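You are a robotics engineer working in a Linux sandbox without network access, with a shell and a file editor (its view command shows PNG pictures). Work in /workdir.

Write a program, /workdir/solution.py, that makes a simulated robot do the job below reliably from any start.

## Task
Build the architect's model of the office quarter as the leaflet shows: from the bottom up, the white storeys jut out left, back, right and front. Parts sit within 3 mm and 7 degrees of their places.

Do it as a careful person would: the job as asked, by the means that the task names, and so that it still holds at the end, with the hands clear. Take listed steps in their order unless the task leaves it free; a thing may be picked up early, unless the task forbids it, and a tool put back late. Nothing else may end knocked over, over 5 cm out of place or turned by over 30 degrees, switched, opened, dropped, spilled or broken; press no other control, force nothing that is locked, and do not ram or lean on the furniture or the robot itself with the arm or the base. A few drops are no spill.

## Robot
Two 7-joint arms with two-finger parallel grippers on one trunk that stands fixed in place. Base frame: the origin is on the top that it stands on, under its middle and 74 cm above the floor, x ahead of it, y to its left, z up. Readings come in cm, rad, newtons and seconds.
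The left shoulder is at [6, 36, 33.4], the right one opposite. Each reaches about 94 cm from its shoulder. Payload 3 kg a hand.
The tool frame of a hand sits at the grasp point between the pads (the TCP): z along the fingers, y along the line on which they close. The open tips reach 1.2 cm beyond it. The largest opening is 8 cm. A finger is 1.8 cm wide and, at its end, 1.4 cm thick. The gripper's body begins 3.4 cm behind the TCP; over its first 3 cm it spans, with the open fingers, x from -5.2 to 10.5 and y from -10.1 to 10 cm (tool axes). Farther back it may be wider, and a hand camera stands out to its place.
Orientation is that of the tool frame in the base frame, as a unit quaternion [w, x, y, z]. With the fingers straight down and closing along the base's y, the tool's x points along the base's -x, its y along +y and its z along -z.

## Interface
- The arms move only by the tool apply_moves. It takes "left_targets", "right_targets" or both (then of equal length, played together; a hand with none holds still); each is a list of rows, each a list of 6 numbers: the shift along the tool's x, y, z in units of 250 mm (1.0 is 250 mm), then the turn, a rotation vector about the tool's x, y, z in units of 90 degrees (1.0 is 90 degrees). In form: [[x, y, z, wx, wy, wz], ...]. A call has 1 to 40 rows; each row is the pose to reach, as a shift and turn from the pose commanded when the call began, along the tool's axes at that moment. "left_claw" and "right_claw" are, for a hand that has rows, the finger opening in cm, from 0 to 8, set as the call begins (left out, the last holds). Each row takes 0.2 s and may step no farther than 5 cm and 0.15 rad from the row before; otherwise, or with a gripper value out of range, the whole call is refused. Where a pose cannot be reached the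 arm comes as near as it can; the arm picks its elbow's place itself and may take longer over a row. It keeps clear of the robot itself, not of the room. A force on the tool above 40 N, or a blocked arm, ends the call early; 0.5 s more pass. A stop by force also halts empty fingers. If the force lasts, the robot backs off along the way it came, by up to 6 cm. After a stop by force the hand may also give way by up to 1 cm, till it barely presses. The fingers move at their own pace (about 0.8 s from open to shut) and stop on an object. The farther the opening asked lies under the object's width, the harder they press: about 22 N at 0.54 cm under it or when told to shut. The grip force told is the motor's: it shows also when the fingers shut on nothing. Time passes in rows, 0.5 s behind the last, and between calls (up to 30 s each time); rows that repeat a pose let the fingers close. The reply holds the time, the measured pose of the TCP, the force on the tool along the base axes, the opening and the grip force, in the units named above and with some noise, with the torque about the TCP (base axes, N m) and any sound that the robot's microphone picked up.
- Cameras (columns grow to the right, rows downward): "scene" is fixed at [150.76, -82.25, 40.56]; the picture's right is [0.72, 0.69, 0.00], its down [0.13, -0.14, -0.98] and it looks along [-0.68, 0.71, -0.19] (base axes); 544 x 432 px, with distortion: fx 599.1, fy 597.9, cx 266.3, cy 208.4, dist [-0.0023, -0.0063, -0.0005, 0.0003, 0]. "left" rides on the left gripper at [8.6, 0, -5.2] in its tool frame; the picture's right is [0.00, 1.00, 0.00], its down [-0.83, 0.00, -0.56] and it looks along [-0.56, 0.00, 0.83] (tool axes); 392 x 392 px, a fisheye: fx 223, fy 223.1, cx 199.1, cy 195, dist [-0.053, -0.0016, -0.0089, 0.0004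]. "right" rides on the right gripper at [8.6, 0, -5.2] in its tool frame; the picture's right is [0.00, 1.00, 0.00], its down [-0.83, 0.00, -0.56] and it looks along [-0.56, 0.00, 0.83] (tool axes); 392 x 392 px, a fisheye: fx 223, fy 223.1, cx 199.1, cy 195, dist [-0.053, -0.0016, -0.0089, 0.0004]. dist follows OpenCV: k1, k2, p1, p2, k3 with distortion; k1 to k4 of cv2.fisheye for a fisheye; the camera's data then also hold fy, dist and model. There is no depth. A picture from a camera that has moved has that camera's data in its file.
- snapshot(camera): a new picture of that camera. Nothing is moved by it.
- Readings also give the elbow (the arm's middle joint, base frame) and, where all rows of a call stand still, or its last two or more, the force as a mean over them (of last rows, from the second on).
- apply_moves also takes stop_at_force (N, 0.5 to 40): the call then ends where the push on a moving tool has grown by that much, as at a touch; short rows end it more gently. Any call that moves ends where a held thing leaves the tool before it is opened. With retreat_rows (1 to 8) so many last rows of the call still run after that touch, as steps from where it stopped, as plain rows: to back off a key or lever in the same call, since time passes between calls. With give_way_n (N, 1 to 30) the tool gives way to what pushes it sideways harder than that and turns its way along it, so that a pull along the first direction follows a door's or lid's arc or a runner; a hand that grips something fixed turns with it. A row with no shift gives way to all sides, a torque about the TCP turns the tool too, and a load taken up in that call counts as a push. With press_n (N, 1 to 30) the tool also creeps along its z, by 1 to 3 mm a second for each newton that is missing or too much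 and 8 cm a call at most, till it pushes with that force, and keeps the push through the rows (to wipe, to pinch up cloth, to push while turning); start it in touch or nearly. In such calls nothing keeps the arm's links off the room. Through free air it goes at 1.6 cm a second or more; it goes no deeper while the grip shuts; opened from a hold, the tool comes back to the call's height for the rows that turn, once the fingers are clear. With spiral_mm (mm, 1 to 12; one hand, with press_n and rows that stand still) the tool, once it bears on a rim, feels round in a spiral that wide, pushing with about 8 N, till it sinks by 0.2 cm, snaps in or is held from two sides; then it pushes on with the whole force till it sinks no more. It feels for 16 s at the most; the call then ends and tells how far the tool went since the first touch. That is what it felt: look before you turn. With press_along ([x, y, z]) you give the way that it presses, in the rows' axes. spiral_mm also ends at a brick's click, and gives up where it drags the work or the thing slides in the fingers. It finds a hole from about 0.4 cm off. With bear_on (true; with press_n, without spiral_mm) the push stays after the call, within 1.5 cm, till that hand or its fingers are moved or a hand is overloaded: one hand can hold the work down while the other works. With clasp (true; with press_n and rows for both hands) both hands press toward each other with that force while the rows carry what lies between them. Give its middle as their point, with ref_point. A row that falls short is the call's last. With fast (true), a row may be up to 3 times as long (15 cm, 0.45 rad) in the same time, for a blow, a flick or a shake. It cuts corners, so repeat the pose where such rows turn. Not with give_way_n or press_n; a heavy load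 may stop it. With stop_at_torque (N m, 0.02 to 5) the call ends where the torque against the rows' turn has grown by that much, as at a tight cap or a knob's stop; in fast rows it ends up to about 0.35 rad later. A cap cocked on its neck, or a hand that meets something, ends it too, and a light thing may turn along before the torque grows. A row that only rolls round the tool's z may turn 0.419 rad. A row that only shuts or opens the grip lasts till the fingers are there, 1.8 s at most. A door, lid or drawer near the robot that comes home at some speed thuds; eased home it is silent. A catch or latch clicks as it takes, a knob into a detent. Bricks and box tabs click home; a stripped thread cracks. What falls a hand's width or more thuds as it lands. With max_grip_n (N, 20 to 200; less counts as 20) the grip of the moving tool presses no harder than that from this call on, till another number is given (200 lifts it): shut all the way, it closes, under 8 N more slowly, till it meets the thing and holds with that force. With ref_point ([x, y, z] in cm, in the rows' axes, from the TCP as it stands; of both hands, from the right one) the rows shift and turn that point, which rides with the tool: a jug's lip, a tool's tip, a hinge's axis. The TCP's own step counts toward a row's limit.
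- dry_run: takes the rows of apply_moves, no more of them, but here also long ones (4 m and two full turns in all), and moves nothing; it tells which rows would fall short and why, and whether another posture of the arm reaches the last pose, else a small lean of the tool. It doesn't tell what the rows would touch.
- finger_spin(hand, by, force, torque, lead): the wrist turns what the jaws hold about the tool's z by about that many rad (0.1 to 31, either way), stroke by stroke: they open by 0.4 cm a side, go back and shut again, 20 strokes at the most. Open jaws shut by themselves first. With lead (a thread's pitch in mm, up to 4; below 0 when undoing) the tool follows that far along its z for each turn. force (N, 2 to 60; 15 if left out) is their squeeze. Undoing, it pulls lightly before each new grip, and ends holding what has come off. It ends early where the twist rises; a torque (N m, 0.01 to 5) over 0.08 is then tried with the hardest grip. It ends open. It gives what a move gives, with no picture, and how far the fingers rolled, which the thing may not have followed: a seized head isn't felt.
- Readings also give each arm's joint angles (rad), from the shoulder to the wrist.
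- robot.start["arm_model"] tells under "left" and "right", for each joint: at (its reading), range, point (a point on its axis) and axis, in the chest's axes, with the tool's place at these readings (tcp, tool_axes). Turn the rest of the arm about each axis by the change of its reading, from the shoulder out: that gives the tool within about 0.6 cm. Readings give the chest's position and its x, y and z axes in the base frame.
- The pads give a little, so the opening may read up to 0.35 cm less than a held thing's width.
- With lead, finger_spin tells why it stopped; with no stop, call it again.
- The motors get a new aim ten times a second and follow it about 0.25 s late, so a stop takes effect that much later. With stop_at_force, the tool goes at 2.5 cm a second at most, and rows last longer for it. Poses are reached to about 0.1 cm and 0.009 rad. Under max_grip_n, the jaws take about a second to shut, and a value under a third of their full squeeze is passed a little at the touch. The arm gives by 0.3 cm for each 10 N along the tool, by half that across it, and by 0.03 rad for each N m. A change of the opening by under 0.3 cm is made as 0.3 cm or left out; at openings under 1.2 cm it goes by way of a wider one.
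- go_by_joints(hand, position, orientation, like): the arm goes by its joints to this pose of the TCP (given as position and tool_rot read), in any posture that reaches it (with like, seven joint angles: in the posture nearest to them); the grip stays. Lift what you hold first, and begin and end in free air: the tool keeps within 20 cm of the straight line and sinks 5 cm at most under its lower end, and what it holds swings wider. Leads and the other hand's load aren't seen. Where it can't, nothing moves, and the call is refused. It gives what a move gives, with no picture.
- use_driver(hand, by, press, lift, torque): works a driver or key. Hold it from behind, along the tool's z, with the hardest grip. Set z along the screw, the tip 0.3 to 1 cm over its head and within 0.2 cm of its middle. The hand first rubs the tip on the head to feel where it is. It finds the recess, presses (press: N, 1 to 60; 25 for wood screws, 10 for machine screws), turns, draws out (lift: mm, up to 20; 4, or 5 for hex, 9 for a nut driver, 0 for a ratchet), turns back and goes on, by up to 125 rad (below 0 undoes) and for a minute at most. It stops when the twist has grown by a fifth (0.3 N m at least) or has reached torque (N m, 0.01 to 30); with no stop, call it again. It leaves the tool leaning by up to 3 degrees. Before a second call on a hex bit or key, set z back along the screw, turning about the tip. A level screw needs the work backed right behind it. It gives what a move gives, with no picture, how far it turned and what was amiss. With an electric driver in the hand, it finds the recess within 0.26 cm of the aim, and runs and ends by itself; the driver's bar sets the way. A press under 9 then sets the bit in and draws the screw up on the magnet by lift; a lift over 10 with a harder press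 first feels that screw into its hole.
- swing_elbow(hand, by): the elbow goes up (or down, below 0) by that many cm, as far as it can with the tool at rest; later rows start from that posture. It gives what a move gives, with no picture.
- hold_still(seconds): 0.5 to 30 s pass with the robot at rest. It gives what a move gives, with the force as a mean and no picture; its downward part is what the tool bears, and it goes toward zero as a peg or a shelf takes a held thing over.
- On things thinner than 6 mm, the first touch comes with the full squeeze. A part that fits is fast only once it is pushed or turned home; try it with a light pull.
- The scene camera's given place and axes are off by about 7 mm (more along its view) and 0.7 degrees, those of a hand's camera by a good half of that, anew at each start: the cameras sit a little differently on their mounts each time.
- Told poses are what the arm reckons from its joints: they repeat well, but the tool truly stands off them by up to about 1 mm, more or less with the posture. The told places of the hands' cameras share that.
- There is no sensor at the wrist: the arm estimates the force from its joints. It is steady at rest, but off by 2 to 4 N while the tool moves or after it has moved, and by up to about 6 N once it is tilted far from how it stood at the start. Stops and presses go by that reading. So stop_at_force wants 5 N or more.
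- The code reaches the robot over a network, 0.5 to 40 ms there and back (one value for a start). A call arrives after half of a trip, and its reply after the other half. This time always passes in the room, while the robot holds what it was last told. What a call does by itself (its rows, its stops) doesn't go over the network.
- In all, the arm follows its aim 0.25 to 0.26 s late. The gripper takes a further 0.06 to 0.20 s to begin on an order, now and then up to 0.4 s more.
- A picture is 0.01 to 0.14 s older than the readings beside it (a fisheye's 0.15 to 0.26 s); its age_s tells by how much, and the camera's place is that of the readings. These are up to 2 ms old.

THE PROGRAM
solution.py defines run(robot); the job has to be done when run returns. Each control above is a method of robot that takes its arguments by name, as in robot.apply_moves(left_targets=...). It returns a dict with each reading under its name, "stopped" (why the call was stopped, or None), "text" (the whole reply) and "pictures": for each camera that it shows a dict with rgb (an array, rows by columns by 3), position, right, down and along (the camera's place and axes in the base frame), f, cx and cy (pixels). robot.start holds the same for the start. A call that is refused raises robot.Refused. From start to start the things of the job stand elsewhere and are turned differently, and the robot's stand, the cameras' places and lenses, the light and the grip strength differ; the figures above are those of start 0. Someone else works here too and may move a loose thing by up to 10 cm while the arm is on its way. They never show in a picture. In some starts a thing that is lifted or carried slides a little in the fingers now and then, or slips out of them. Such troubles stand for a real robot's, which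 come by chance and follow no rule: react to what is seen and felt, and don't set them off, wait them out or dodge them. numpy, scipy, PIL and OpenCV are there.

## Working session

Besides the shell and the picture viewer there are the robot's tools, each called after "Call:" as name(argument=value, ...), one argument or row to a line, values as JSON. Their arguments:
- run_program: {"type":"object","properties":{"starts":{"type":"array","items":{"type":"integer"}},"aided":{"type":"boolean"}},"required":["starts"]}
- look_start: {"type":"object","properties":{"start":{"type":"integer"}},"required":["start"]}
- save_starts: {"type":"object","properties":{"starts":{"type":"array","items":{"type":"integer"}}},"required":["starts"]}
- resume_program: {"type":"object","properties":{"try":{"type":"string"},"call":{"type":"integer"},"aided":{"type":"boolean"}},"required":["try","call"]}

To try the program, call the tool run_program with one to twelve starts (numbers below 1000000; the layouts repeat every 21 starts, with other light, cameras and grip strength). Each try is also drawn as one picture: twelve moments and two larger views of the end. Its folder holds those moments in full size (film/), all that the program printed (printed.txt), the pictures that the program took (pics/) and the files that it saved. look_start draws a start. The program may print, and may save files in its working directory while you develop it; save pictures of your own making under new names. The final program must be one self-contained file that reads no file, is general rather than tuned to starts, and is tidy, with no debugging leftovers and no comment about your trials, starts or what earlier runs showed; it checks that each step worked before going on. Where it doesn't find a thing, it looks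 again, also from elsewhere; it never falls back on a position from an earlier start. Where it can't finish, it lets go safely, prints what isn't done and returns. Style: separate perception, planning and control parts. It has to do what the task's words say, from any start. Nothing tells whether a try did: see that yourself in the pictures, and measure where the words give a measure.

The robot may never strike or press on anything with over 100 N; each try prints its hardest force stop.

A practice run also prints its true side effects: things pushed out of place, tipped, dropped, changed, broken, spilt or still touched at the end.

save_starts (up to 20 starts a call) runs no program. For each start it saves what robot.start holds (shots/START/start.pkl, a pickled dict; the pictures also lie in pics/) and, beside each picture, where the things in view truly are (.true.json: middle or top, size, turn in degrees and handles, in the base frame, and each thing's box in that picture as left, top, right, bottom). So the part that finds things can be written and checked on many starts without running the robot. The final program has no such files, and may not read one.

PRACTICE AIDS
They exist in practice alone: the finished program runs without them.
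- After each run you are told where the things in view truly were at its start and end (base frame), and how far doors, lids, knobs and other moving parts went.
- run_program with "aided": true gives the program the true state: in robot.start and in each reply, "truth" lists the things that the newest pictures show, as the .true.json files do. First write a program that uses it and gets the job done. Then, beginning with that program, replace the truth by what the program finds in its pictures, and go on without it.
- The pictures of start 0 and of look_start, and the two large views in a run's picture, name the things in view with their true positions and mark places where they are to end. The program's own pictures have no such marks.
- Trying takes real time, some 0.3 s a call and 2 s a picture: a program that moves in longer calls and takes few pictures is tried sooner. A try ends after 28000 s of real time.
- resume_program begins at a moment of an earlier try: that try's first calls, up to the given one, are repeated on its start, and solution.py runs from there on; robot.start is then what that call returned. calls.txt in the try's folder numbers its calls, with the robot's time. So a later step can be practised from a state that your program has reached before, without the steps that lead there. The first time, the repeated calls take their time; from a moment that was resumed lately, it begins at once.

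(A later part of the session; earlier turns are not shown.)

```bash
cd /workdir; cat dev/lr.py dev/debug.py dev/build.sh; cat layouts.txt | head -60; ls runs dev
```

```text
from data import *
SH={s.name:s for s in KIT}
class R: pass
def arms_of(s=0):
    r=R(); r.start=pickle.load(open(f'/workdir/shots/{s}/start.pkl','rb')); return Driver(r).arms
class Run:
    def __init__(s,d,cal=-1):
        s.d='/workdir/runs/'+d; s.P=[pickle.load(open(f,'rb')) for f in sorted(glob.glob(s.d+'/v*.pkl'))]
        s.cams={'left':Camera(),'right':Camera()}
        for p in s.P:
            s.cams[p['side']].correction=p['correction']; s.cams[p['side']].white=p['white']
    def view(s,n):
        p=s.P[n]; v=View(p['pic'],s.cams[p['side']],p['tool'],p['opening']); v.pic=p['pic']; v.truth=p['truth']; v.n=n; return v
    def world(s,n):
        w=s.P[n]['world']; W=World()
        W.board,W.leaflet,W.plinth=Thing(BOARD,w['board']),Thing(LEAFLET,w['leaflet']),Thing(PLINTH,w['plinth'])
        W.loose=[Thing(SH[a],f,sc) for a,f,sc in w['loose']]; W.seated={i:Thing(STEPS[i].shape,f) for i,f in w['seated'].items()}
        return W
    def planner(s,n):
        W=s.world(n); arms=arms_of()
        for a in arms:
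            q=s.P[n]['arms'][a.side]; a.tool,a.joints,a.opening=q['tool'],q['joints'],q['opening']; a.camera=s.cams[a.side]
            if q['load']: a.load=Load(Thing(SH[q['load'][0]],a.tool@inverse(q['load'][1])),Grasp(SH[q['load'][0]],*q['load'][1:]))
        return W,arms,Planner(W,arms)
    def show(s,ns,k=2,box=None,cols=3,wn=None):
        ims=[]
        for n in ns:
            W=s.world(wn if wn is not None else min(n+1,len(s.P)-1)); it=[(t.shape,t.frame) for t in W.loose+list(W.seated.values())+[W.plinth]]
            for q in s.P[n]['arms'].values():
                if q['load']: it.append((SH[q['load'][0]],q['tool']@inverse(q['load'][1])))
            im=overlay(s.view(n),it,k,box); cv2.putText(im,str(n),(3,14),0,.5,(255,255,255)); ims.append(im)
        vis.sheet(ims,cols)


# ---------------- DEBUG ----------------
import pickle, time, traceback, sys
np.set_printoptions(precision=2, suppress=True, linewidth=200)
DBG = dict(n=0, calls=0, truth=None, t0=time.time(), log=None, builder=None)
def log(*a):
    DBG['log'].write('[%d c%d p%d] ' % (time.time() - DBG['t0'], DBG['calls'], DBG['n']) + ' '.join(str(x) for x in a) + '\n'); DBG['log'].flush()
def fs(f):
    return '%s lean %.1f yaw %.1f' % (f[:3, 3], degrees_between(f[:3, 2], EZ), heading(f[:3, 0]))
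def vs_truth(shape, frame):
    T = [t for t in DBG['truth'] or [] if shape.name in t['name']]
    if not T: return ''
    c = transform(frame, shape.centre); t = min(T, key=lambda t: np.linalg.norm(c - t['centre']))
    d = c - t['centre']
    if np.linalg.norm(d) > 3: return 'truth far'
    per = 360 / (shape.symmetry or 1e9)
    return 'truth d %s tilt %s/%.1f dyaw %.1f' % (d, t['tilt'], degrees_between(frame[:3, 2], EZ), (heading(frame[:3, 0]) - t['yaw'] + per / 2) % per - per / 2)
class Spy:
    def __init__(s, r): s.r = r; s.start = r.start; s.Refused = r.Refused
    def __getattr__(s, k):
        def f(**kw):
            DBG['calls'] += 1
            rep = getattr(s.r, k)(**kw)
            if k == 'snapshot':
                DBG['truth'] = rep.get('truth'); DBG['pic'] = rep['pictures'][kw['camera']]
            else:
                DBG['reply'] = rep
                if rep.get('stopped'): log('   stopped:', rep['stopped'][:110])
            return rep
        return f
def wrap(cls, name, after=None, before=None):
    old = getattr(cls, name) if cls else globals()[name]
    def new(*a, **k):
        if before: before(*a, **k)
        t = time.process_time(); r = old(*a, **k)
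        if after: after(r, time.process_time() - t, *a, **k)
        return r
    if cls: setattr(cls, name, new)
    else: globals()[name] = new
def world_state(w):
    return dict(board=w.board and w.board.frame, leaflet=w.leaflet and w.leaflet.frame, plinth=w.plinth and w.plinth.frame,
                loose=[(t.shape.name, t.frame, t.score) for t in w.loose], seated={i: t.frame for i, t in w.seated.items()})
def _pic(v, dt, drv, arm):
    b = DBG['builder']; v.number = DBG['n']
    pickle.dump(dict(pic=DBG['pic'], truth=DBG['truth'], side=arm.side, tool=arm.tool, opening=arm.opening, joints=arm.joints, correction=arm.camera.correction, white=arm.camera.white,
                     world=world_state(b.world), caller=[f.name for f in traceback.extract_stack()[-7:-2] if f.name != 'new'], call=DBG['calls'],
                     arms={a.side: dict(tool=a.tool, joints=a.joints, opening=a.opening, load=a.load and (a.load.thing.shape.name, a.load.grasp.hold, a.load.grasp.width)) for a in b.arms}),
                open('v%03d.pkl' % DBG['n'], 'wb'))
    DBG['n'] += 1
wrap(Driver, 'picture', _pic)
wrap(None, 'scan', lambda r, dt, shape, *a: log('scan', shape.name, '%.2f' % r.score, fs(r.frame), '%.1fs' % dt))
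wrap(World, 'calibrate', lambda r, dt, w, v: log('calibrated', fs(w.plinth.frame), [twist_between(np.eye(4), a.camera.correction) * (1, 1, 1, 57, 57, 57) for a in DBG['builder'].arms]))
wrap(World, 'track_layout', lambda r, dt, w, v: log('layout', fs(w.board.frame), fs(w.leaflet.frame)))
wrap(Search, 'find', lambda r, dt, s, shape, n, sol: log('find', shape.name, '%.1fs' % dt, *['\n      %.2f %s %s' % (x.score, fs(x.frame), vs_truth(shape, x.frame)) for x in r]))
wrap(Builder, 'look_closer', lambda r, dt, b, shape, f, n: f and log('look_closer', *['\n      %.2f %s %s' % (x.score, fs(x.frame), vs_truth(shape, x.frame)) for x in r]))
def ss(s):
    t = s.frame @ s.grasp.hold
    return '%s c%.1f tcp %s lean %.0f yaw %.0f w%.1f o%s hold %s' % (s.arm.side, s.cost, t[:3, 3], degrees_between(t[:3, 2], -EZ), tool_yaw(t[:3, :3]), s.grasp.width, s.opening, s.grasp.hold[:3, 3])
def _plan(p, dt, *a, **k):
    if p is None: return log('PLAN none %.1fs' % dt)
    log('PLAN %s cost %.1f seats %s %.1fs\n      pick %s\n      drop %s' % (p.thing.shape.name, p.cost, p.seats, dt, ss(p.pick), ss(p.drop)), *['\n      meet ' + ss(s) for s in p.meeting or ()])
wrap(Planner, 'plan_step', _plan, lambda p, i: log('==== step', i, STEPS[i].name))
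wrap(Planner, 'plan_set_down', _plan)
wrap(Planner, 'route', lambda r, dt, p, arm, goal, *a: (r is None or dt > 2) and log('route', arm.side, r and len(r), '%.1fs' % dt, goal[:3, 3]))
def _track(r, dt, w, thing, views, *a):
    log('  track', thing.shape.name, 'score %.2f (was %.2f) seen %.0f' % (r.score, thing.score, r.seen), 'moved', twist_between(thing.frame, r.frame, thing.shape.centre) * (1, 1, 1, 57, 57, 57), vs_truth(thing.shape, r.frame))
wrap(World, 'track', _track)
wrap(World, 'track_plinth', lambda r, dt, w, *a: log('  plinth', r, fs(w.plinth.frame)))
def _held(r, dt, shape, expected, views, *a):
    t = twist_between(expected, r.frame, shape.centre); R = views[-1].tool[:3, :3]
    log('  held', shape.name, 'score %.2f' % r.score, 'moved(tool)', t[:3] @ R, t[3:] @ R * 57, vs_truth(shape, r.frame))
wrap(None, 'measure_held', _held)
wrap(Builder, 'check_offered', lambda r, dt, b, thing, st, views: log('  offered', twist_between(b.planner.other(st.arm).load_frame, thing.frame, thing.shape.centre) * (1, 1, 1, 57, 57, 57), vs_truth(thing.shape, thing.frame)))
wrap(Driver, 'close_on', lambda r, dt, d, arm, w: log('  closed', r, arm.opening, arm.squeeze))
def _feel(r, dt, d, arm, goal, *a):
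    rep = DBG['reply']
    log('  feel', r, 'left to go', goal[:3, 3] - arm.tool[:3, 3], 'F', np.array(rep[arm.side + '_ft_force']), arm.load and ('load ' + fs(arm.load_frame)) or '')
wrap(Driver, 'feel', _feel)
wrap(Builder, 'confirm', lambda r, dt, b, i, v, m: log('  confirm', STEPS[i].name, r, np.array(b.world.misfit(i, b.world.seated[i].frame))))
wrap(Builder, 'recover', before=lambda b, t: log('TROUBLE', t, t.spot))
wrap(Builder, '__init__', lambda r, dt, b, robot: DBG.update(builder=b))
_run = run
def run(robot):
    DBG['log'] = open('log.txt', 'w'); DBG['t0'] = time.time()
    try:
        _run(Spy(robot))
    except Exception:
        log(traceback.format_exc()); print(traceback.format_exc()[-600:])
    log('end'); print('%.0f s, %d calls, %d pictures' % (time.time() - DBG['t0'], DBG['calls'], DBG['n']))
#!/bin/bash
# build.sh        -> dev/core.py + solution.py with debug hooks ; build.sh final -> clean solution.py
cd /workdir; cat src/[1-6]_*.py > dev/core.py
if [ "$1" = final ]; then cp dev/core.py solution.py; else cat dev/core.py dev/debug.py > solution.py; fi
=== start 0 [50.94, 41.8, 28.14] [69.44, -36.03, 28.09] [150.76 -82.25  40.56] 599.1
   site plinth [49.0, 12.8, 2.2] [24.0, 19.0, 2.5] 90.0 0 [0.9, 3.4] 
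   lobby block [65.9, -5.8, 2.4] [5.6, 5.6, 2.9] 25.0 0 [0.9, 3.8] 
   jutting storey [65.5, -18.4, 2.5] [7.6, 5.0, 3.1] 90.0 0 [0.9, 4.0] 
   jutting storey [57.3, -16.1, 2.5] [7.6, 5.0, 3.1] -7.0 0 [0.9, 4.0] 
   jutting storey [57.0, -7.1, 2.5] [7.6, 5.0, 3.1] 90.0 0 [0.9, 4.0] 
   jutting storey [49.2, -18.4, 2.5] [7.6, 5.0, 3.1] 93.0 0 [0.9, 4.0] 
   roof garden [48.7, -7.2, 2.1] [5.0, 5.0, 2.3] 82.0 0 [0.9, 3.2] 
   tower top [36.8, -15.0, 1.9] [3.4, 3.4, 2.4] -68.0 21 [0.0, 3.8] 
   spire [69.9, 3.8, 2.8] [1.4, 1.4, 5.6] -36.0 0 [0.0, 5.6] 
   wing floor [67.2, 45.2, 2.3] [9.0, 4.4, 2.7] -16.0 0 [0.9, 3.6] 
   wing floor [57.0, 47.2, 2.3] [9.0, 4.4, 2.7] 115.0 0 [0.9, 3.6] 
   solar roof [49.0, 43.3, 1.7] [9.0, 4.4, 1.5] 95.0 0 [0.9, 2.4] 
   round hall [65.8, 33.5, 2.4] [5.0, 5.0, 2.9] 160.0 0 [0.9, 3.8] 
   dome [57.1, 30.5, 2.4] [5.0, 5.0, 3.0] 161.0 0 [0.9, 3.9] 
   footbridge [42.2, 39.7, 2.6] [7.2, 2.0, 3.3] 76.0 0 [0.9, 4.2] 
   model tree [55.5, -24.6, 2.5] [2.3, 2.3, 5.0] -163.0 0 [0.0, 5.0] 
=== start 1 [48.95, 32.87, 25.85] [69.41, -35.98, 25.81] [ 178.45 -239.     73.91] 599.1
   site plinth [49.0, 12.8, 2.2] [24.0, 19.0, 2.5] 90.0 0 [0.9, 3.4] 
   lobby block [64.4, -4.2, 2.4] [5.6, 5.6, 2.9] 91.0 0 [0.9, 3.8] 
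   jutting storey [67.1, -18.4, 2.5] [7.6, 5.0, 3.1] -136.0 0 [0.9, 4.0] 
   jutting storey [57.5, -18.5, 2.5] [7.6, 5.0, 3.1] -90.0 0 [0.9, 4.0] 
   jutting storey [57.0, -7.1, 2.5] [7.6, 5.0, 3.1] 90.0 0 [0.9, 4.0] 
   jutting storey [48.7, -16.5, 2.5] [7.6, 5.0, 3.1] -158.0 0 [0.9, 4.0] 
   roof garden [47.0, -8.3, 2.1] [5.0, 5.0, 2.3] -107.0 0 [0.9, 3.2] 
   tower top [33.6, -15.7, 1.2] [3.4, 3.4, 2.4] 158.0 0 [0.0, 2.4] 
   spire [60.9, 4.8, 3.7] [1.4, 1.4, 5.6] 81.0 0 [0.9, 6.5] 
   wing floor [65.7, 45.8, 2.3] [9.0, 4.4, 2.7] -99.0 0 [0.9, 3.6] 
   wing floor [57.3, 43.3, 2.3] [9.0, 4.4, 2.7] 86.0 0 [0.9, 3.6] 
   solar roof [48.1, 47.5, 1.7] [9.0, 4.4, 1.5] 63.0 0 [0.9, 2.4] 
   round hall [65.0, 32.3, 2.4] [5.0, 5.0, 2.9] 90.0 0 [0.9, 3.8] 
   dome [70.9, 10.3, 2.1] [5.0, 5.0, 3.0] -72.0 15 [-0.2, 4.3] 
   footbridge [40.9, 31.6, 2.6] [7.2, 2.0, 3.3] 33.0 0 [0.9, 4.2] 
   model tree [61.6, 8.5, 2.1] [2.3, 2.3, 5.0] 133.0 90 [0.9, 3.2] 
=== start 2 [50.81, 39.81, 31.22] [54.97, -8.89, 31.72] [ 91.91 -61.05  42.18] 481.7
   site plinth [48.7, 13.2, 2.2] [24.0, 19.0, 2.5] 91.0 0 [0.9, 3.4] 
   lobby block [65.4, -6.5, 2.4] [5.6, 5.6, 2.9] 96.0 0 [0.9, 3.8] 
   jutting storey [65.8, -17.7, 2.5] [7.6, 5.0, 3.1] 91.0 0 [0.9, 4.0] 
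   jutting storey [57.8, -17.9, 2.5] [7.6, 5.0, 3.1] -89.0 0 [0.9, 4.0] 
   jutting storey [57.1, -6.5, 2.5] [7.6, 5.0, 3.1] 91.0 0 [0.9, 4.0] 
   jutting storey [49.5, -18.0, 2.5] [7.6, 5.0, 3.1] 94.0 0 [0.9, 4.0] 
   roof garden [48.8, -6.8, 2.1] [5.0, 5.0, 2.3] 83.0 0 [0.9, 3.2] 
   tower top [40.2, -9.1, 2.1] [3.4, 3.4, 2.4] 62.0 0 [0.9, 3.3] 
   spire [60.8, 15.9, 3.7] [1.4, 1.4, 5.6] -178.0 0 [0.9, 6.5] 
   wing floor [69.0, 50.8, 2.1] [9.0, 4.4, 2.7] 84.0 11 [0.0, 4.1] 
   wing floor [56.4, 43.9, 2.3] [9.0, 4.4, 2.7] 87.0 0 [0.9, 3.6] 
   solar roof [48.1, 43.7, 1.7] [9.0, 4.4, 1.5] 96.0 0 [0.9, 2.4] 
   round hall [68.1, 34.1, 2.4] [5.0, 5.0, 2.9] -91.0 0 [0.9, 3.8] 
   dome [54.3, 30.3, 2.4] [5.0, 5.0, 3.0] -38.0 0 [0.9, 3.9] 
   footbridge [38.8, 40.2, 2.6] [7.2, 2.0, 3.3] 128.0 0 [0.9, 4.2] 
   model tree [62.2, 2.8, 2.3] [2.3, 2.3, 5.0] -77.0 101 [0.7, 3.9] 
=== start 3 [46.08, 27.91, 32.0] [64.5, -13.75, 35.39] [143.02 -71.95  55.06] 599.1
   site plinth [49.4, 12.7, 2.2] [24.0, 19.0, 2.5] 90.0 0 [0.9, 3.4] 
   lobby block [65.8, -7.2, 2.4] [5.6, 5.6, 2.9] 95.0 0 [0.9, 3.8] 
   jutting storey [66.0, -18.4, 2.5] [7.6, 5.0, 3.1] 90.0 0 [0.9, 4.0] 
   jutting storey [58.0, -18.5, 2.5] [7.6, 5.0, 3.1] -90.0 0 [0.9, 4.0] 
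   jutting storey [57.5, -7.1, 2.5] [7.6, 5.0, 3.1] 90.0 0 [0.9, 4.0] 
   jutting storey [49.8, -18.5, 2.5] [7.6, 5.0, 3.1] 93.0 0 [0.9, 4.0] 
   roof garden [49.9, -5.3, 2.1] [5.0, 5.0, 2.3] -17.0 0 [0.9, 3.2] 
   tower top [39.7, -4.5, 2.1] [3.4, 3.4, 2.4] -157.0 0 [0.9, 3.3] 
dev:
base.py
build.sh
core.py
data.py
debug.py
exp1.py
lr.py
t_cal.py
t_find.py
t_lay.py
t_m.py
t_or.py
t_parts.py
t_pl.py
t_plan.py
t_roof.py
t_show.py
t_state.py
vis.py

runs:
002_start1
003_start0
005_start0
006_start19
007_start39
008_start0
008_start10
008_start15
008_start16
008_start7
008_start8
009_start0
009_start1
009_start10
010_start0
010_start1
010_start2
010_start5
```

```bash
cd /workdir && awk '/^===/{print; next} {print}' layouts.txt | python3 -c "
import sys,re
for l in sys.stdin:
    if l.startswith('==='): print(l.strip()[:14]); continue
    m=re.match(r'\s+([a-z ]+) (\[.*?\]) (\[.*?\]) (\S+) (\S+) (\[.*?\])',l)
    if m and (float(m.group(5))!=0 or m.group(1) in('spire','site plinth','model tree') or not m.group(6).startswith('[0.9')): print('    ',m.group(1),m.group(2),'yaw',m.group(4),'tilt',m.group(5),m.group(6))
"; cat dev/data.py dev/t_plan.py dev/vis.py
```

```text
=== start 0 [5
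     site plinth [49.0, 12.8, 2.2] yaw 90.0 tilt 0 [0.9, 3.4]
     tower top [36.8, -15.0, 1.9] yaw -68.0 tilt 21 [0.0, 3.8]
     spire [69.9, 3.8, 2.8] yaw -36.0 tilt 0 [0.0, 5.6]
     model tree [55.5, -24.6, 2.5] yaw -163.0 tilt 0 [0.0, 5.0]
=== start 1 [4
     site plinth [49.0, 12.8, 2.2] yaw 90.0 tilt 0 [0.9, 3.4]
     tower top [33.6, -15.7, 1.2] yaw 158.0 tilt 0 [0.0, 2.4]
     spire [60.9, 4.8, 3.7] yaw 81.0 tilt 0 [0.9, 6.5]
     dome [70.9, 10.3, 2.1] yaw -72.0 tilt 15 [-0.2, 4.3]
     model tree [61.6, 8.5, 2.1] yaw 133.0 tilt 90 [0.9, 3.2]
=== start 2 [5
     site plinth [48.7, 13.2, 2.2] yaw 91.0 tilt 0 [0.9, 3.4]
     spire [60.8, 15.9, 3.7] yaw -178.0 tilt 0 [0.9, 6.5]
     wing floor [69.0, 50.8, 2.1] yaw 84.0 tilt 11 [0.0, 4.1]
     model tree [62.2, 2.8, 2.3] yaw -77.0 tilt 101 [0.7, 3.9]
=== start 3 [4
     site plinth [49.4, 12.7, 2.2] yaw 90.0 tilt 0 [0.9, 3.4]
     spire [68.4, 22.1, 3.7] yaw 168.0 tilt 0 [0.9, 6.5]
     solar roof [49.6, 49.9, 1.6] yaw -77.0 tilt 11 [0.0, 3.3]
     model tree [64.6, -1.1, 2.0] yaw 54.0 tilt 90 [0.6, 3.4]
=== start 4 [4
     site plinth [47.4, 16.1, 2.2] yaw 89.0 tilt 0 [0.9, 3.4]
     spire [67.1, 13.3, 3.7] yaw -156.0 tilt 0 [0.9, 6.5]
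     footbridge [38.0, 36.7, 2.2] yaw -6.0 tilt 10 [-0.1, 4.4]
     model tree [67.1, 8.2, 2.0] yaw 169.0 tilt 90 [0.6, 3.4]
=== start 5 [5
     site plinth [48.4, 12.1, 2.2] yaw 89.0 tilt 0 [0.9, 3.4]
     lobby block [69.8, 4.7, 2.1] yaw 94.0 tilt 14 [0.0, 4.3]
     spire [69.6, 22.1, 2.8] yaw -43.0 tilt 0 [0.0, 5.6]
     wing floor [57.5, 50.1, 2.1] yaw 78.0 tilt 9 [0.0, 4.2]
     model tree [67.4, -1.9, 2.0] yaw 102.0 tilt 90 [0.6, 3.4]
=== start 6 [4
     site plinth [49.0, 12.8, 2.2] yaw 90.0 tilt 0 [0.9, 3.4]
     spire [63.2, 13.6, 3.7] yaw 176.0 tilt 0 [0.9, 6.5]
     wing floor [66.9, 50.1, 2.2] yaw 138.0 tilt 11 [0.0, 4.4]
     round hall [70.9, 36.7, 2.0] yaw -145.0 tilt 15 [-0.2, 4.3]
     model tree [70.4, 17.8, 2.5] yaw 82.0 tilt 0 [0.0, 5.0]
=== start 7 [5
     site plinth [49.0, 12.8, 2.2] yaw 90.0 tilt 0 [0.9, 3.4]
     tower top [33.7, -14.7, 1.2] yaw 12.0 tilt 0 [0.0, 2.4]
     spire [71.9, 7.3, 0.6] yaw -103.0 tilt 104 [-1.0, 2.2]
     round hall [70.5, 25.5, 2.1] yaw 120.0 tilt 17 [-0.3, 4.5]
     dome [70.6, 12.7, 2.1] yaw 174.0 tilt 16 [-0.1, 4.3]
     model tree [68.0, 17.3, 2.3] yaw 132.0 tilt 101 [0.2, 4.4]
=== start 8 [3
     site plinth [44.1, 18.5, 2.2] yaw 91.0 tilt 0 [0.9, 3.4]
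     spire [60.6, 48.6, 3.7] yaw 169.0 tilt 0 [0.9, 6.5]
     footbridge [29.2, 37.0, 1.0] yaw 89.0 tilt 90 [0.0, 2.0]
     model tree [57.0, 12.5, 2.1] yaw 173.0 tilt 90 [0.9, 3.2]
=== start 9 [5
     site plinth [49.2, 8.1, 2.2] yaw 88.0 tilt 0 [0.9, 3.4]
     spire [63.0, 5.7, 3.7] yaw 40.0 tilt 0 [0.9, 6.5]
     model tree [73.7, -0.9, 1.1] yaw 90.0 tilt 90 [-0.3, 2.5]
=== start 10 [
     site plinth [47.6, 9.3, 2.2] yaw -3.0 tilt 0 [0.9, 3.4]
     tower top [36.3, -10.9, 1.8] yaw 139.0 tilt 16 [0.0, 3.6]
     spire [61.1, 2.7, 2.2] yaw 55.0 tilt 69 [0.3, 4.1]
     model tree [68.2, -0.4, 2.0] yaw 131.0 tilt 90 [0.6, 3.4]
=== start 11 [
     site plinth [49.0, 12.8, 2.2] yaw 90.0 tilt 0 [0.9, 3.4]
     tower top [37.0, -18.2, 2.0] yaw 132.0 tilt 21 [0.0, 4.0]
     spire [70.2, 11.0, 2.8] yaw -16.0 tilt 0 [0.0, 5.6]
     wing floor [70.0, 45.6, 2.2] yaw 73.0 tilt 15 [0.0, 4.4]
     model tree [62.4, 6.1, 2.0] yaw -140.0 tilt 90 [0.6, 3.4]
=== start 12 [
     site plinth [48.5, 10.9, 2.2] yaw 90.0 tilt 0 [0.9, 3.4]
     tower top [36.2, -15.8, 1.9] yaw 141.0 tilt 19 [0.0, 3.8]
     spire [57.5, 35.2, 3.7] yaw 148.0 tilt 0 [0.9, 6.5]
     wing floor [69.5, 41.2, 2.2] yaw 80.0 tilt 17 [0.0, 4.3]
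     model tree [61.3, 5.0, 2.2] yaw -99.0 tilt 98 [0.5, 4.0]
=== start 13 [
     site plinth [49.0, 12.8, 2.2] yaw 90.0 tilt 0 [0.9, 3.4]
     spire [62.7, 11.2, 3.7] yaw 165.0 tilt 0 [0.9, 6.5]
     wing floor [70.6, 42.5, 2.0] yaw 77.0 tilt 13 [0.0, 4.0]
     footbridge [37.2, 39.2, 2.2] yaw -35.0 tilt 10 [-0.1, 4.4]
     model tree [68.7, 1.6, 2.0] yaw -6.0 tilt 90 [0.6, 3.4]
=== start 14 [
     site plinth [48.9, 12.0, 2.2] yaw 90.0 tilt 0 [0.9, 3.4]
     tower top [36.3, -20.4, 1.8] yaw -5.0 tilt 22 [0.0, 3.5]
     spire [73.3, 23.1, 0.7] yaw 90.0 tilt 90 [-0.1, 1.5]
     model tree [68.2, 0.5, 2.0] yaw 33.0 tilt 90 [0.6, 3.4]
=== start 15 [
     site plinth [51.4, 9.2, 2.2] yaw -91.0 tilt 0 [0.9, 3.4]
     spire [74.1, 21.7, 0.7] yaw 92.0 tilt 90 [-0.3, 1.6]
     model tree [68.2, -2.5, 2.1] yaw 166.0 tilt 90 [0.9, 3.2]
=== start 16 [
     site plinth [48.3, 15.4, 2.2] yaw 90.0 tilt 0 [0.9, 3.4]
     lobby block [69.4, 2.5, 2.2] yaw -89.0 tilt 18 [0.0, 4.5]
     tower top [39.9, -22.3, 1.9] yaw 114.0 tilt 21 [0.0, 3.8]
     spire [60.1, 13.2, 2.1] yaw -107.0 tilt 72 [0.3, 3.9]
     model tree [62.3, 4.1, 2.3] yaw -134.0 tilt 101 [0.4, 4.2]
=== start 17 [
     site plinth [49.0, 12.8, 2.2] yaw 90.0 tilt 0 [0.9, 3.4]
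     tower top [36.0, -19.8, 1.7] yaw -66.0 tilt 15 [0.0, 3.5]
     spire [48.1, 29.7, 3.7] yaw 38.0 tilt 0 [0.9, 6.5]
     round hall [70.2, 32.0, 2.2] yaw -81.0 tilt 20 [-0.1, 4.5]
     model tree [68.2, -0.8, 2.1] yaw -16.0 tilt 90 [0.9, 3.2]
=== start 18 [
     site plinth [49.0, 12.8, 2.2] yaw 90.0 tilt 0 [0.9, 3.4]
     spire [69.4, 10.7, 3.7] yaw -131.0 tilt 0 [0.9, 6.5]
     wing floor [69.4, 49.6, 2.2] yaw -122.0 tilt 9 [0.0, 4.3]
     model tree [70.5, 6.6, 2.5] yaw 174.0 tilt 0 [0.0, 5.0]
=== start 19 [
     site plinth [49.0, 12.8, 2.2] yaw 90.0 tilt 0 [0.9, 3.4]
     tower top [36.1, -3.6, 1.7] yaw 175.0 tilt 20 [0.0, 3.4]
     spire [68.3, 11.5, 3.7] yaw -86.0 tilt 0 [0.9, 6.5]
     solar roof [47.4, 50.9, 1.5] yaw -79.0 tilt 9 [0.0, 3.0]
     round hall [70.2, 27.0, 2.2] yaw -131.0 tilt 19 [-0.4, 4.7]
     footbridge [38.0, 40.3, 2.2] yaw -165.0 tilt 10 [-0.1, 4.4]
     model tree [69.2, 3.4, 2.0] yaw -69.0 tilt 90 [0.6, 3.4]
import sys,glob,os,time,pickle,numpy as np
sys.path.insert(0,'/workdir/dev')
from core import *
import vis
from base import qR
np.set_printoptions(precision=3,suppress=True,linewidth=170)
def mkview(f,cams,mode='tool'):
    d=vis.load(f); st=d['state']; p=d['pic']
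    h=min(('left','right'),key=lambda h:abs(np.linalg.norm(p['position']-st[h+'_position'])-10.05))
    tool=pose(st[h+'_position'],qR(st[h+'_tool_rot']))
    v=View(p,cams[h],tool,st[h+'_opening']); v.name=os.path.basename(f)[:-4]; v.hand=h; v.truth=d.get('truth'); v.pic=p
    return v
def overlay(view,items,k=3,box=None,gain=1.2,solids=()):
    im=np.clip(vis.up(view.pic['rgb'],k)*gain,0,255).astype(np.uint8)
    for shape,frame in items:
        m=match_edges(shape,frame,view,solids,2)
        if m is None: continue
        for p,c,o,w in zip(view.project(m.points),m.clarity,m.offsets,m.weights):
            col=(0,255,0) if c>.3 and abs(o)<.7 else (255,255,0) if c>.3 else (255,0,0)
            cv2.circle(im,tuple(np.round(((p+.5)*k-.5)*4).astype(int)),5 if w>.4 else 2,col,-1,cv2.LINE_AA,2)
    if box is not None:
        c=view.project(np.array([box[0]]))[0]; r=box[1]
        x0,y0=(np.clip(c-r,0,392-2*r)*k).astype(int); im=im[y0:y0+2*r*k,x0:x0+2*r*k]
    return im
def survey(s,run='008'):
    cams={'left':Camera(),'right':Camera()}
    D=f'/workdir/runs/{run}_start{s}/'
    V=[mkview(f,cams) for f in sorted(glob.glob(D+'*_cal*.pkl'))+sorted(glob.glob(D+'*_over.pkl'))+sorted(glob.glob(D+'*_grid*.pkl'))]
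    T={}
    for v in V:
        for t in v.truth: T[(t['name'],tuple(t['centre']))]=t
    T=list(T.values())
    t=[t for t in T if t['name']=='site plinth'][0]
    P=pose(t['centre'][:2]+[.9],turn(EZ,t['yaw']))
    P=calibrate(P,V[:10]+[v for v in V if v.name[-5:] in('grid0','grid1')],[])
    return V,T,P,cams
def edge_report(shape,obs,minn=8):
    G={}
    for fr,v,sol in obs:
        m=match_edges(shape,fr,v,sol,3)
        if m is None: continue
        loc=transform(inverse(fr),m.points); g=m.gradients@fr[:3,:3]
        for p,gg,o,c,w in zip(loc,g,m.offsets,m.clarity,m.weights):
            if c<.3 or w<.25 or not len(shape.edge_points): continue
            d=np.linalg.norm(shape.edge_points-p,axis=1); i=d.argmin()
            if d[i]>1e-4: continue
            t=shape.edge_tangents[i]
            if abs(t).max()<.9999 or abs(unit(shape.edge_across[i,0])).max()<.9999: continue
            ax=np.argmax(abs(t)); key=('xyz'[ax],)+tuple(np.delete(p,ax).round(2))+(list(PAINTS)[shape.edge_paints[i,0]],)
            G.setdefault(key,[]).append(np.r_[np.delete(gg,ax),o])
    for k,r in sorted(G.items()):
        r=np.array(r)
        if len(r)<minn: continue
        w=np.ones(len(r))
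        for _ in range(5):
            x=np.linalg.solve((r[:,:2].T*w)@r[:,:2]+np.eye(2)*100,(r[:,:2].T*w)@r[:,2]); w=1/(1+((r[:,2]-r[:,:2]@x)/.4)**2)
        print('  along',k[0],'at',float(k[1]),float(k[2]),k[3],'n',len(r),'corr',x)
from data import *
import core
SH={s.name:s for s in KIT}
B0={0:(53.5,12.35,90),7:(53.5,12.35,90),8:(48.6,18,90),10:(53.5,13,90),15:(54.0,10.5,93.5),16:(52.8,15,90)}
L0={0:(33.78,20.9,94.6),7:(29.5,7.45,91.3),8:(29.9,6.5,88.6),10:(28.9,7.7,86.7),15:(30.1,8.1,93.4),16:(30.3,5.8,79.6)}
def ss(s):
    t = s.frame @ s.grasp.hold
    return '%s c%.1f tcp %s lean %.0f yaw %.0f w%.1f o%s' % (s.arm.side, s.cost, t[:3, 3].round(1), degrees_between(t[:3, 2], -EZ), tool_yaw(t[:3, :3]), s.grasp.width, s.opening)
class R: pass
def setup(s):
    V,T,P,cams=survey(s); W=World(); b=B0[s]; l=L0[s]
    W.board=Thing(BOARD,pose((b[0],b[1],0),turn(EZ,b[2]))); W.plinth=Thing(PLINTH,P); W.leaflet=Thing(LEAFLET,pose((l[0],l[1],.68),turn(EZ,l[2])@LEAFLET_LEAN))
    f=f'/tmp/found2_{s}.pkl'
    if not os.path.exists(f):
        for c in cams.values(): c.take_white(P,V[:10])
        S=Search(V,transform(W.board.frame,block_of_points((0,0),(48,26),5))); out=[]
        for sh,n in KIT.items():
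            for r in S.find(sh,n+3*(sh is SPIRE),W.solids()):
                t=[t for t in T if sh.name in t['name']]
                if sh is SPIRE and t and np.linalg.norm(transform(r.frame,sh.centre)-t[0]['centre'])>2: continue
                W.loose.append(Thing(sh,r.frame,r.score)); out.append((sh.name,r.frame,r.score))
        pickle.dump(out,open(f,'wb'))
    W.loose=[Thing(SH[n],fr,sc) for n,fr,sc in pickle.load(open(f,'rb'))]
    r=R(); r.start=pickle.load(open(f'/workdir/shots/{s}/start.pkl','rb')); D=Driver(r)
    return W,D.arms,Planner(W,D.arms)
def put(a,t):
    a.tool=t; a.joints=a.postures(t[None])[0][0]
def go(PL,a,t,o=None):
    t0=time.time(); r=PL.route(a,t,o)
    if r is None: print('      NO ROUTE',a.side,t[:3,3])
    put(a,t)
    if o: a.opening=o
    return '%s/%.1fs'%(r and len(r),time.time()-t0)
def simulate(W,arms,PL,first=0):
    for a in arms: put(a,a.parking)
    for i,st in enumerate(STEPS):
        if i<first: continue
        for k in range(4):
            t=time.time(); p=PL.plan_step(i)
            if p is None: print(i,st.name,'NONE %.1fs'%(time.time()-t)); break
            print(i,st.name,'' if p.seats else 'MOVE '+p.thing.shape.name,'%.1f %.1fs'%(p.cost,time.time()-t),ss(p.pick),'|',ss(p.drop),*['\n     meet '+ss(m) for m in p.meeting or ()])
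            a=p.pick.arm; o=PL.other(a); rr=[]
            if not np.allclose(o.tool,o.parking): go(PL,o,o.parking)
            go(PL,a,backed(p.pick.frame@p.pick.grasp.hold,STAND_OFF),p.pick.opening)
            W.loose.remove(p.thing); a.load=Load(p.thing,p.pick.grasp); a.opening=p.pick.grasp.width; put(a,raised(p.pick.frame@p.pick.grasp.hold,3.5))
            if p.meeting:
                g,tk=p.meeting; go(PL,a,g.frame@g.grasp.hold); go(PL,o,backed(tk.frame@tk.grasp.hold,STAND_OFF),tk.opening)
                put(o,tk.frame@tk.grasp.hold); o.load=Load(p.thing,tk.grasp); o.opening=tk.grasp.width; a.load=None; put(a,backed(a.tool,STAND_OFF)); go(PL,a,a.parking); a=o
            go(PL,a,raised(p.drop.frame,st.depth+HOVER if p.seats else 3)@p.drop.grasp.hold)
            a.load=None; put(a,backed(p.drop.frame@p.drop.grasp.hold,STAND_OFF)); p.thing.move_to(p.drop.frame)
            if p.seats: W.seated[i]=p.thing; break
            W.loose.append(p.thing)
        if i not in W.seated: W.seated[i]=Thing(st.shape,W.place(i))
if __name__=='__main__':
    for s in eval(sys.argv[1]):
        W,arms,PL=setup(s); print('=====',s,[(t.shape.name[:4],round(t.score,2),round(degrees_between(t.frame[:3,2],EZ))) for t in W.loose if t.shape.is_peg])
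        simulate(W,arms,PL)
import numpy as np, pickle, cv2, glob, json
from PIL import Image
def load(p): return pickle.load(open(p,'rb'))
def project(pic,P):
    P=np.asarray(P,float); d=P-pic['position']
    x=d@pic['right']; y=d@pic['down']; z=d@pic['along']; k=pic['dist']
    if pic['model']=='fisheye':
        r=np.hypot(x,y)+1e-12; t=np.arctan2(r,z); t2=t*t
        td=t*(1+t2*(k[0]+t2*(k[1]+t2*(k[2]+t2*k[3]))))
        u,v=td*x/r,td*y/r
    else:
        a,b=x/z,y/z; r2=a*a+b*b; s=1+r2*(k[0]+r2*(k[1]+r2*k[4]))
        u=a*s+2*k[2]*a*b+k[3]*(r2+2*a*a); v=b*s+k[2]*(r2+2*b*b)+2*k[3]*a*b
    return np.stack([pic['cx']+pic['f']*u,pic['cy']+pic['fy']*v],-1)
def ray(pic,uv):
    uv=np.asarray(uv,float); a=(uv[...,0]-pic['cx'])/pic['f']; b=(uv[...,1]-pic['cy'])/pic['fy']; k=pic['dist']
    if pic['model']=='fisheye':
        td=np.hypot(a,b)+1e-12; t=td.copy()
        for _ in range(10):
            t2=t*t; t=td/(1+t2*(k[0]+t2*(k[1]+t2*(k[2]+t2*k[3]))))
        x,y,z=np.sin(t)*a/td,np.sin(t)*b/td,np.cos(t)
    else:
        x,y,z=a,b,np.ones_like(a)
    d=x[...,None]*pic['right']+y[...,None]*pic['down']+z[...,None]*pic['along']
    return d/np.linalg.norm(d,axis=-1,keepdims=True)
def onz(pic,uv,z):
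    d=ray(pic,uv); return pic['position']+d*((z-pic['position'][2])/d[...,2])[...,None]
def tri(obs):
    A=np.zeros((3,3));b=np.zeros(3)
    for pic,uv in obs:
        d=ray(pic,np.array([uv]))[0]; M=np.eye(3)-np.outer(d,d); A+=M;b+=M@pic['position']
    return np.linalg.solve(A,b)
def plane(pic,o,ex,ey,w,h,res):
    u,v=np.meshgrid(np.arange(int(w/res))*res,np.arange(int(h/res))*res)
    P=np.array(o)+u[...,None]*np.array(ex)+v[...,None]*np.array(ey)
    uv=project(pic,P).astype(np.float32)
    return cv2.remap(pic['rgb'],uv[...,0],uv[...,1],cv2.INTER_CUBIC)
def up(im,k): return cv2.resize(im,None,fx=k,fy=k,interpolation=cv2.INTER_CUBIC)
def sheet(ims,n,path='/tmp/a.png',gain=1.0):
    h=max(i.shape[0] for i in ims); w=max(i.shape[1] for i in ims)
    W=np.zeros((h*((len(ims)+n-1)//n),w*n,3),np.uint8)
    for k,i in enumerate(ims): W[(k//n)*h:(k//n)*h+i.shape[0],(k%n)*w:(k%n)*w+i.shape[1]]=np.clip(i*float(gain),0,255)
    Image.fromarray(W).save(path)
```

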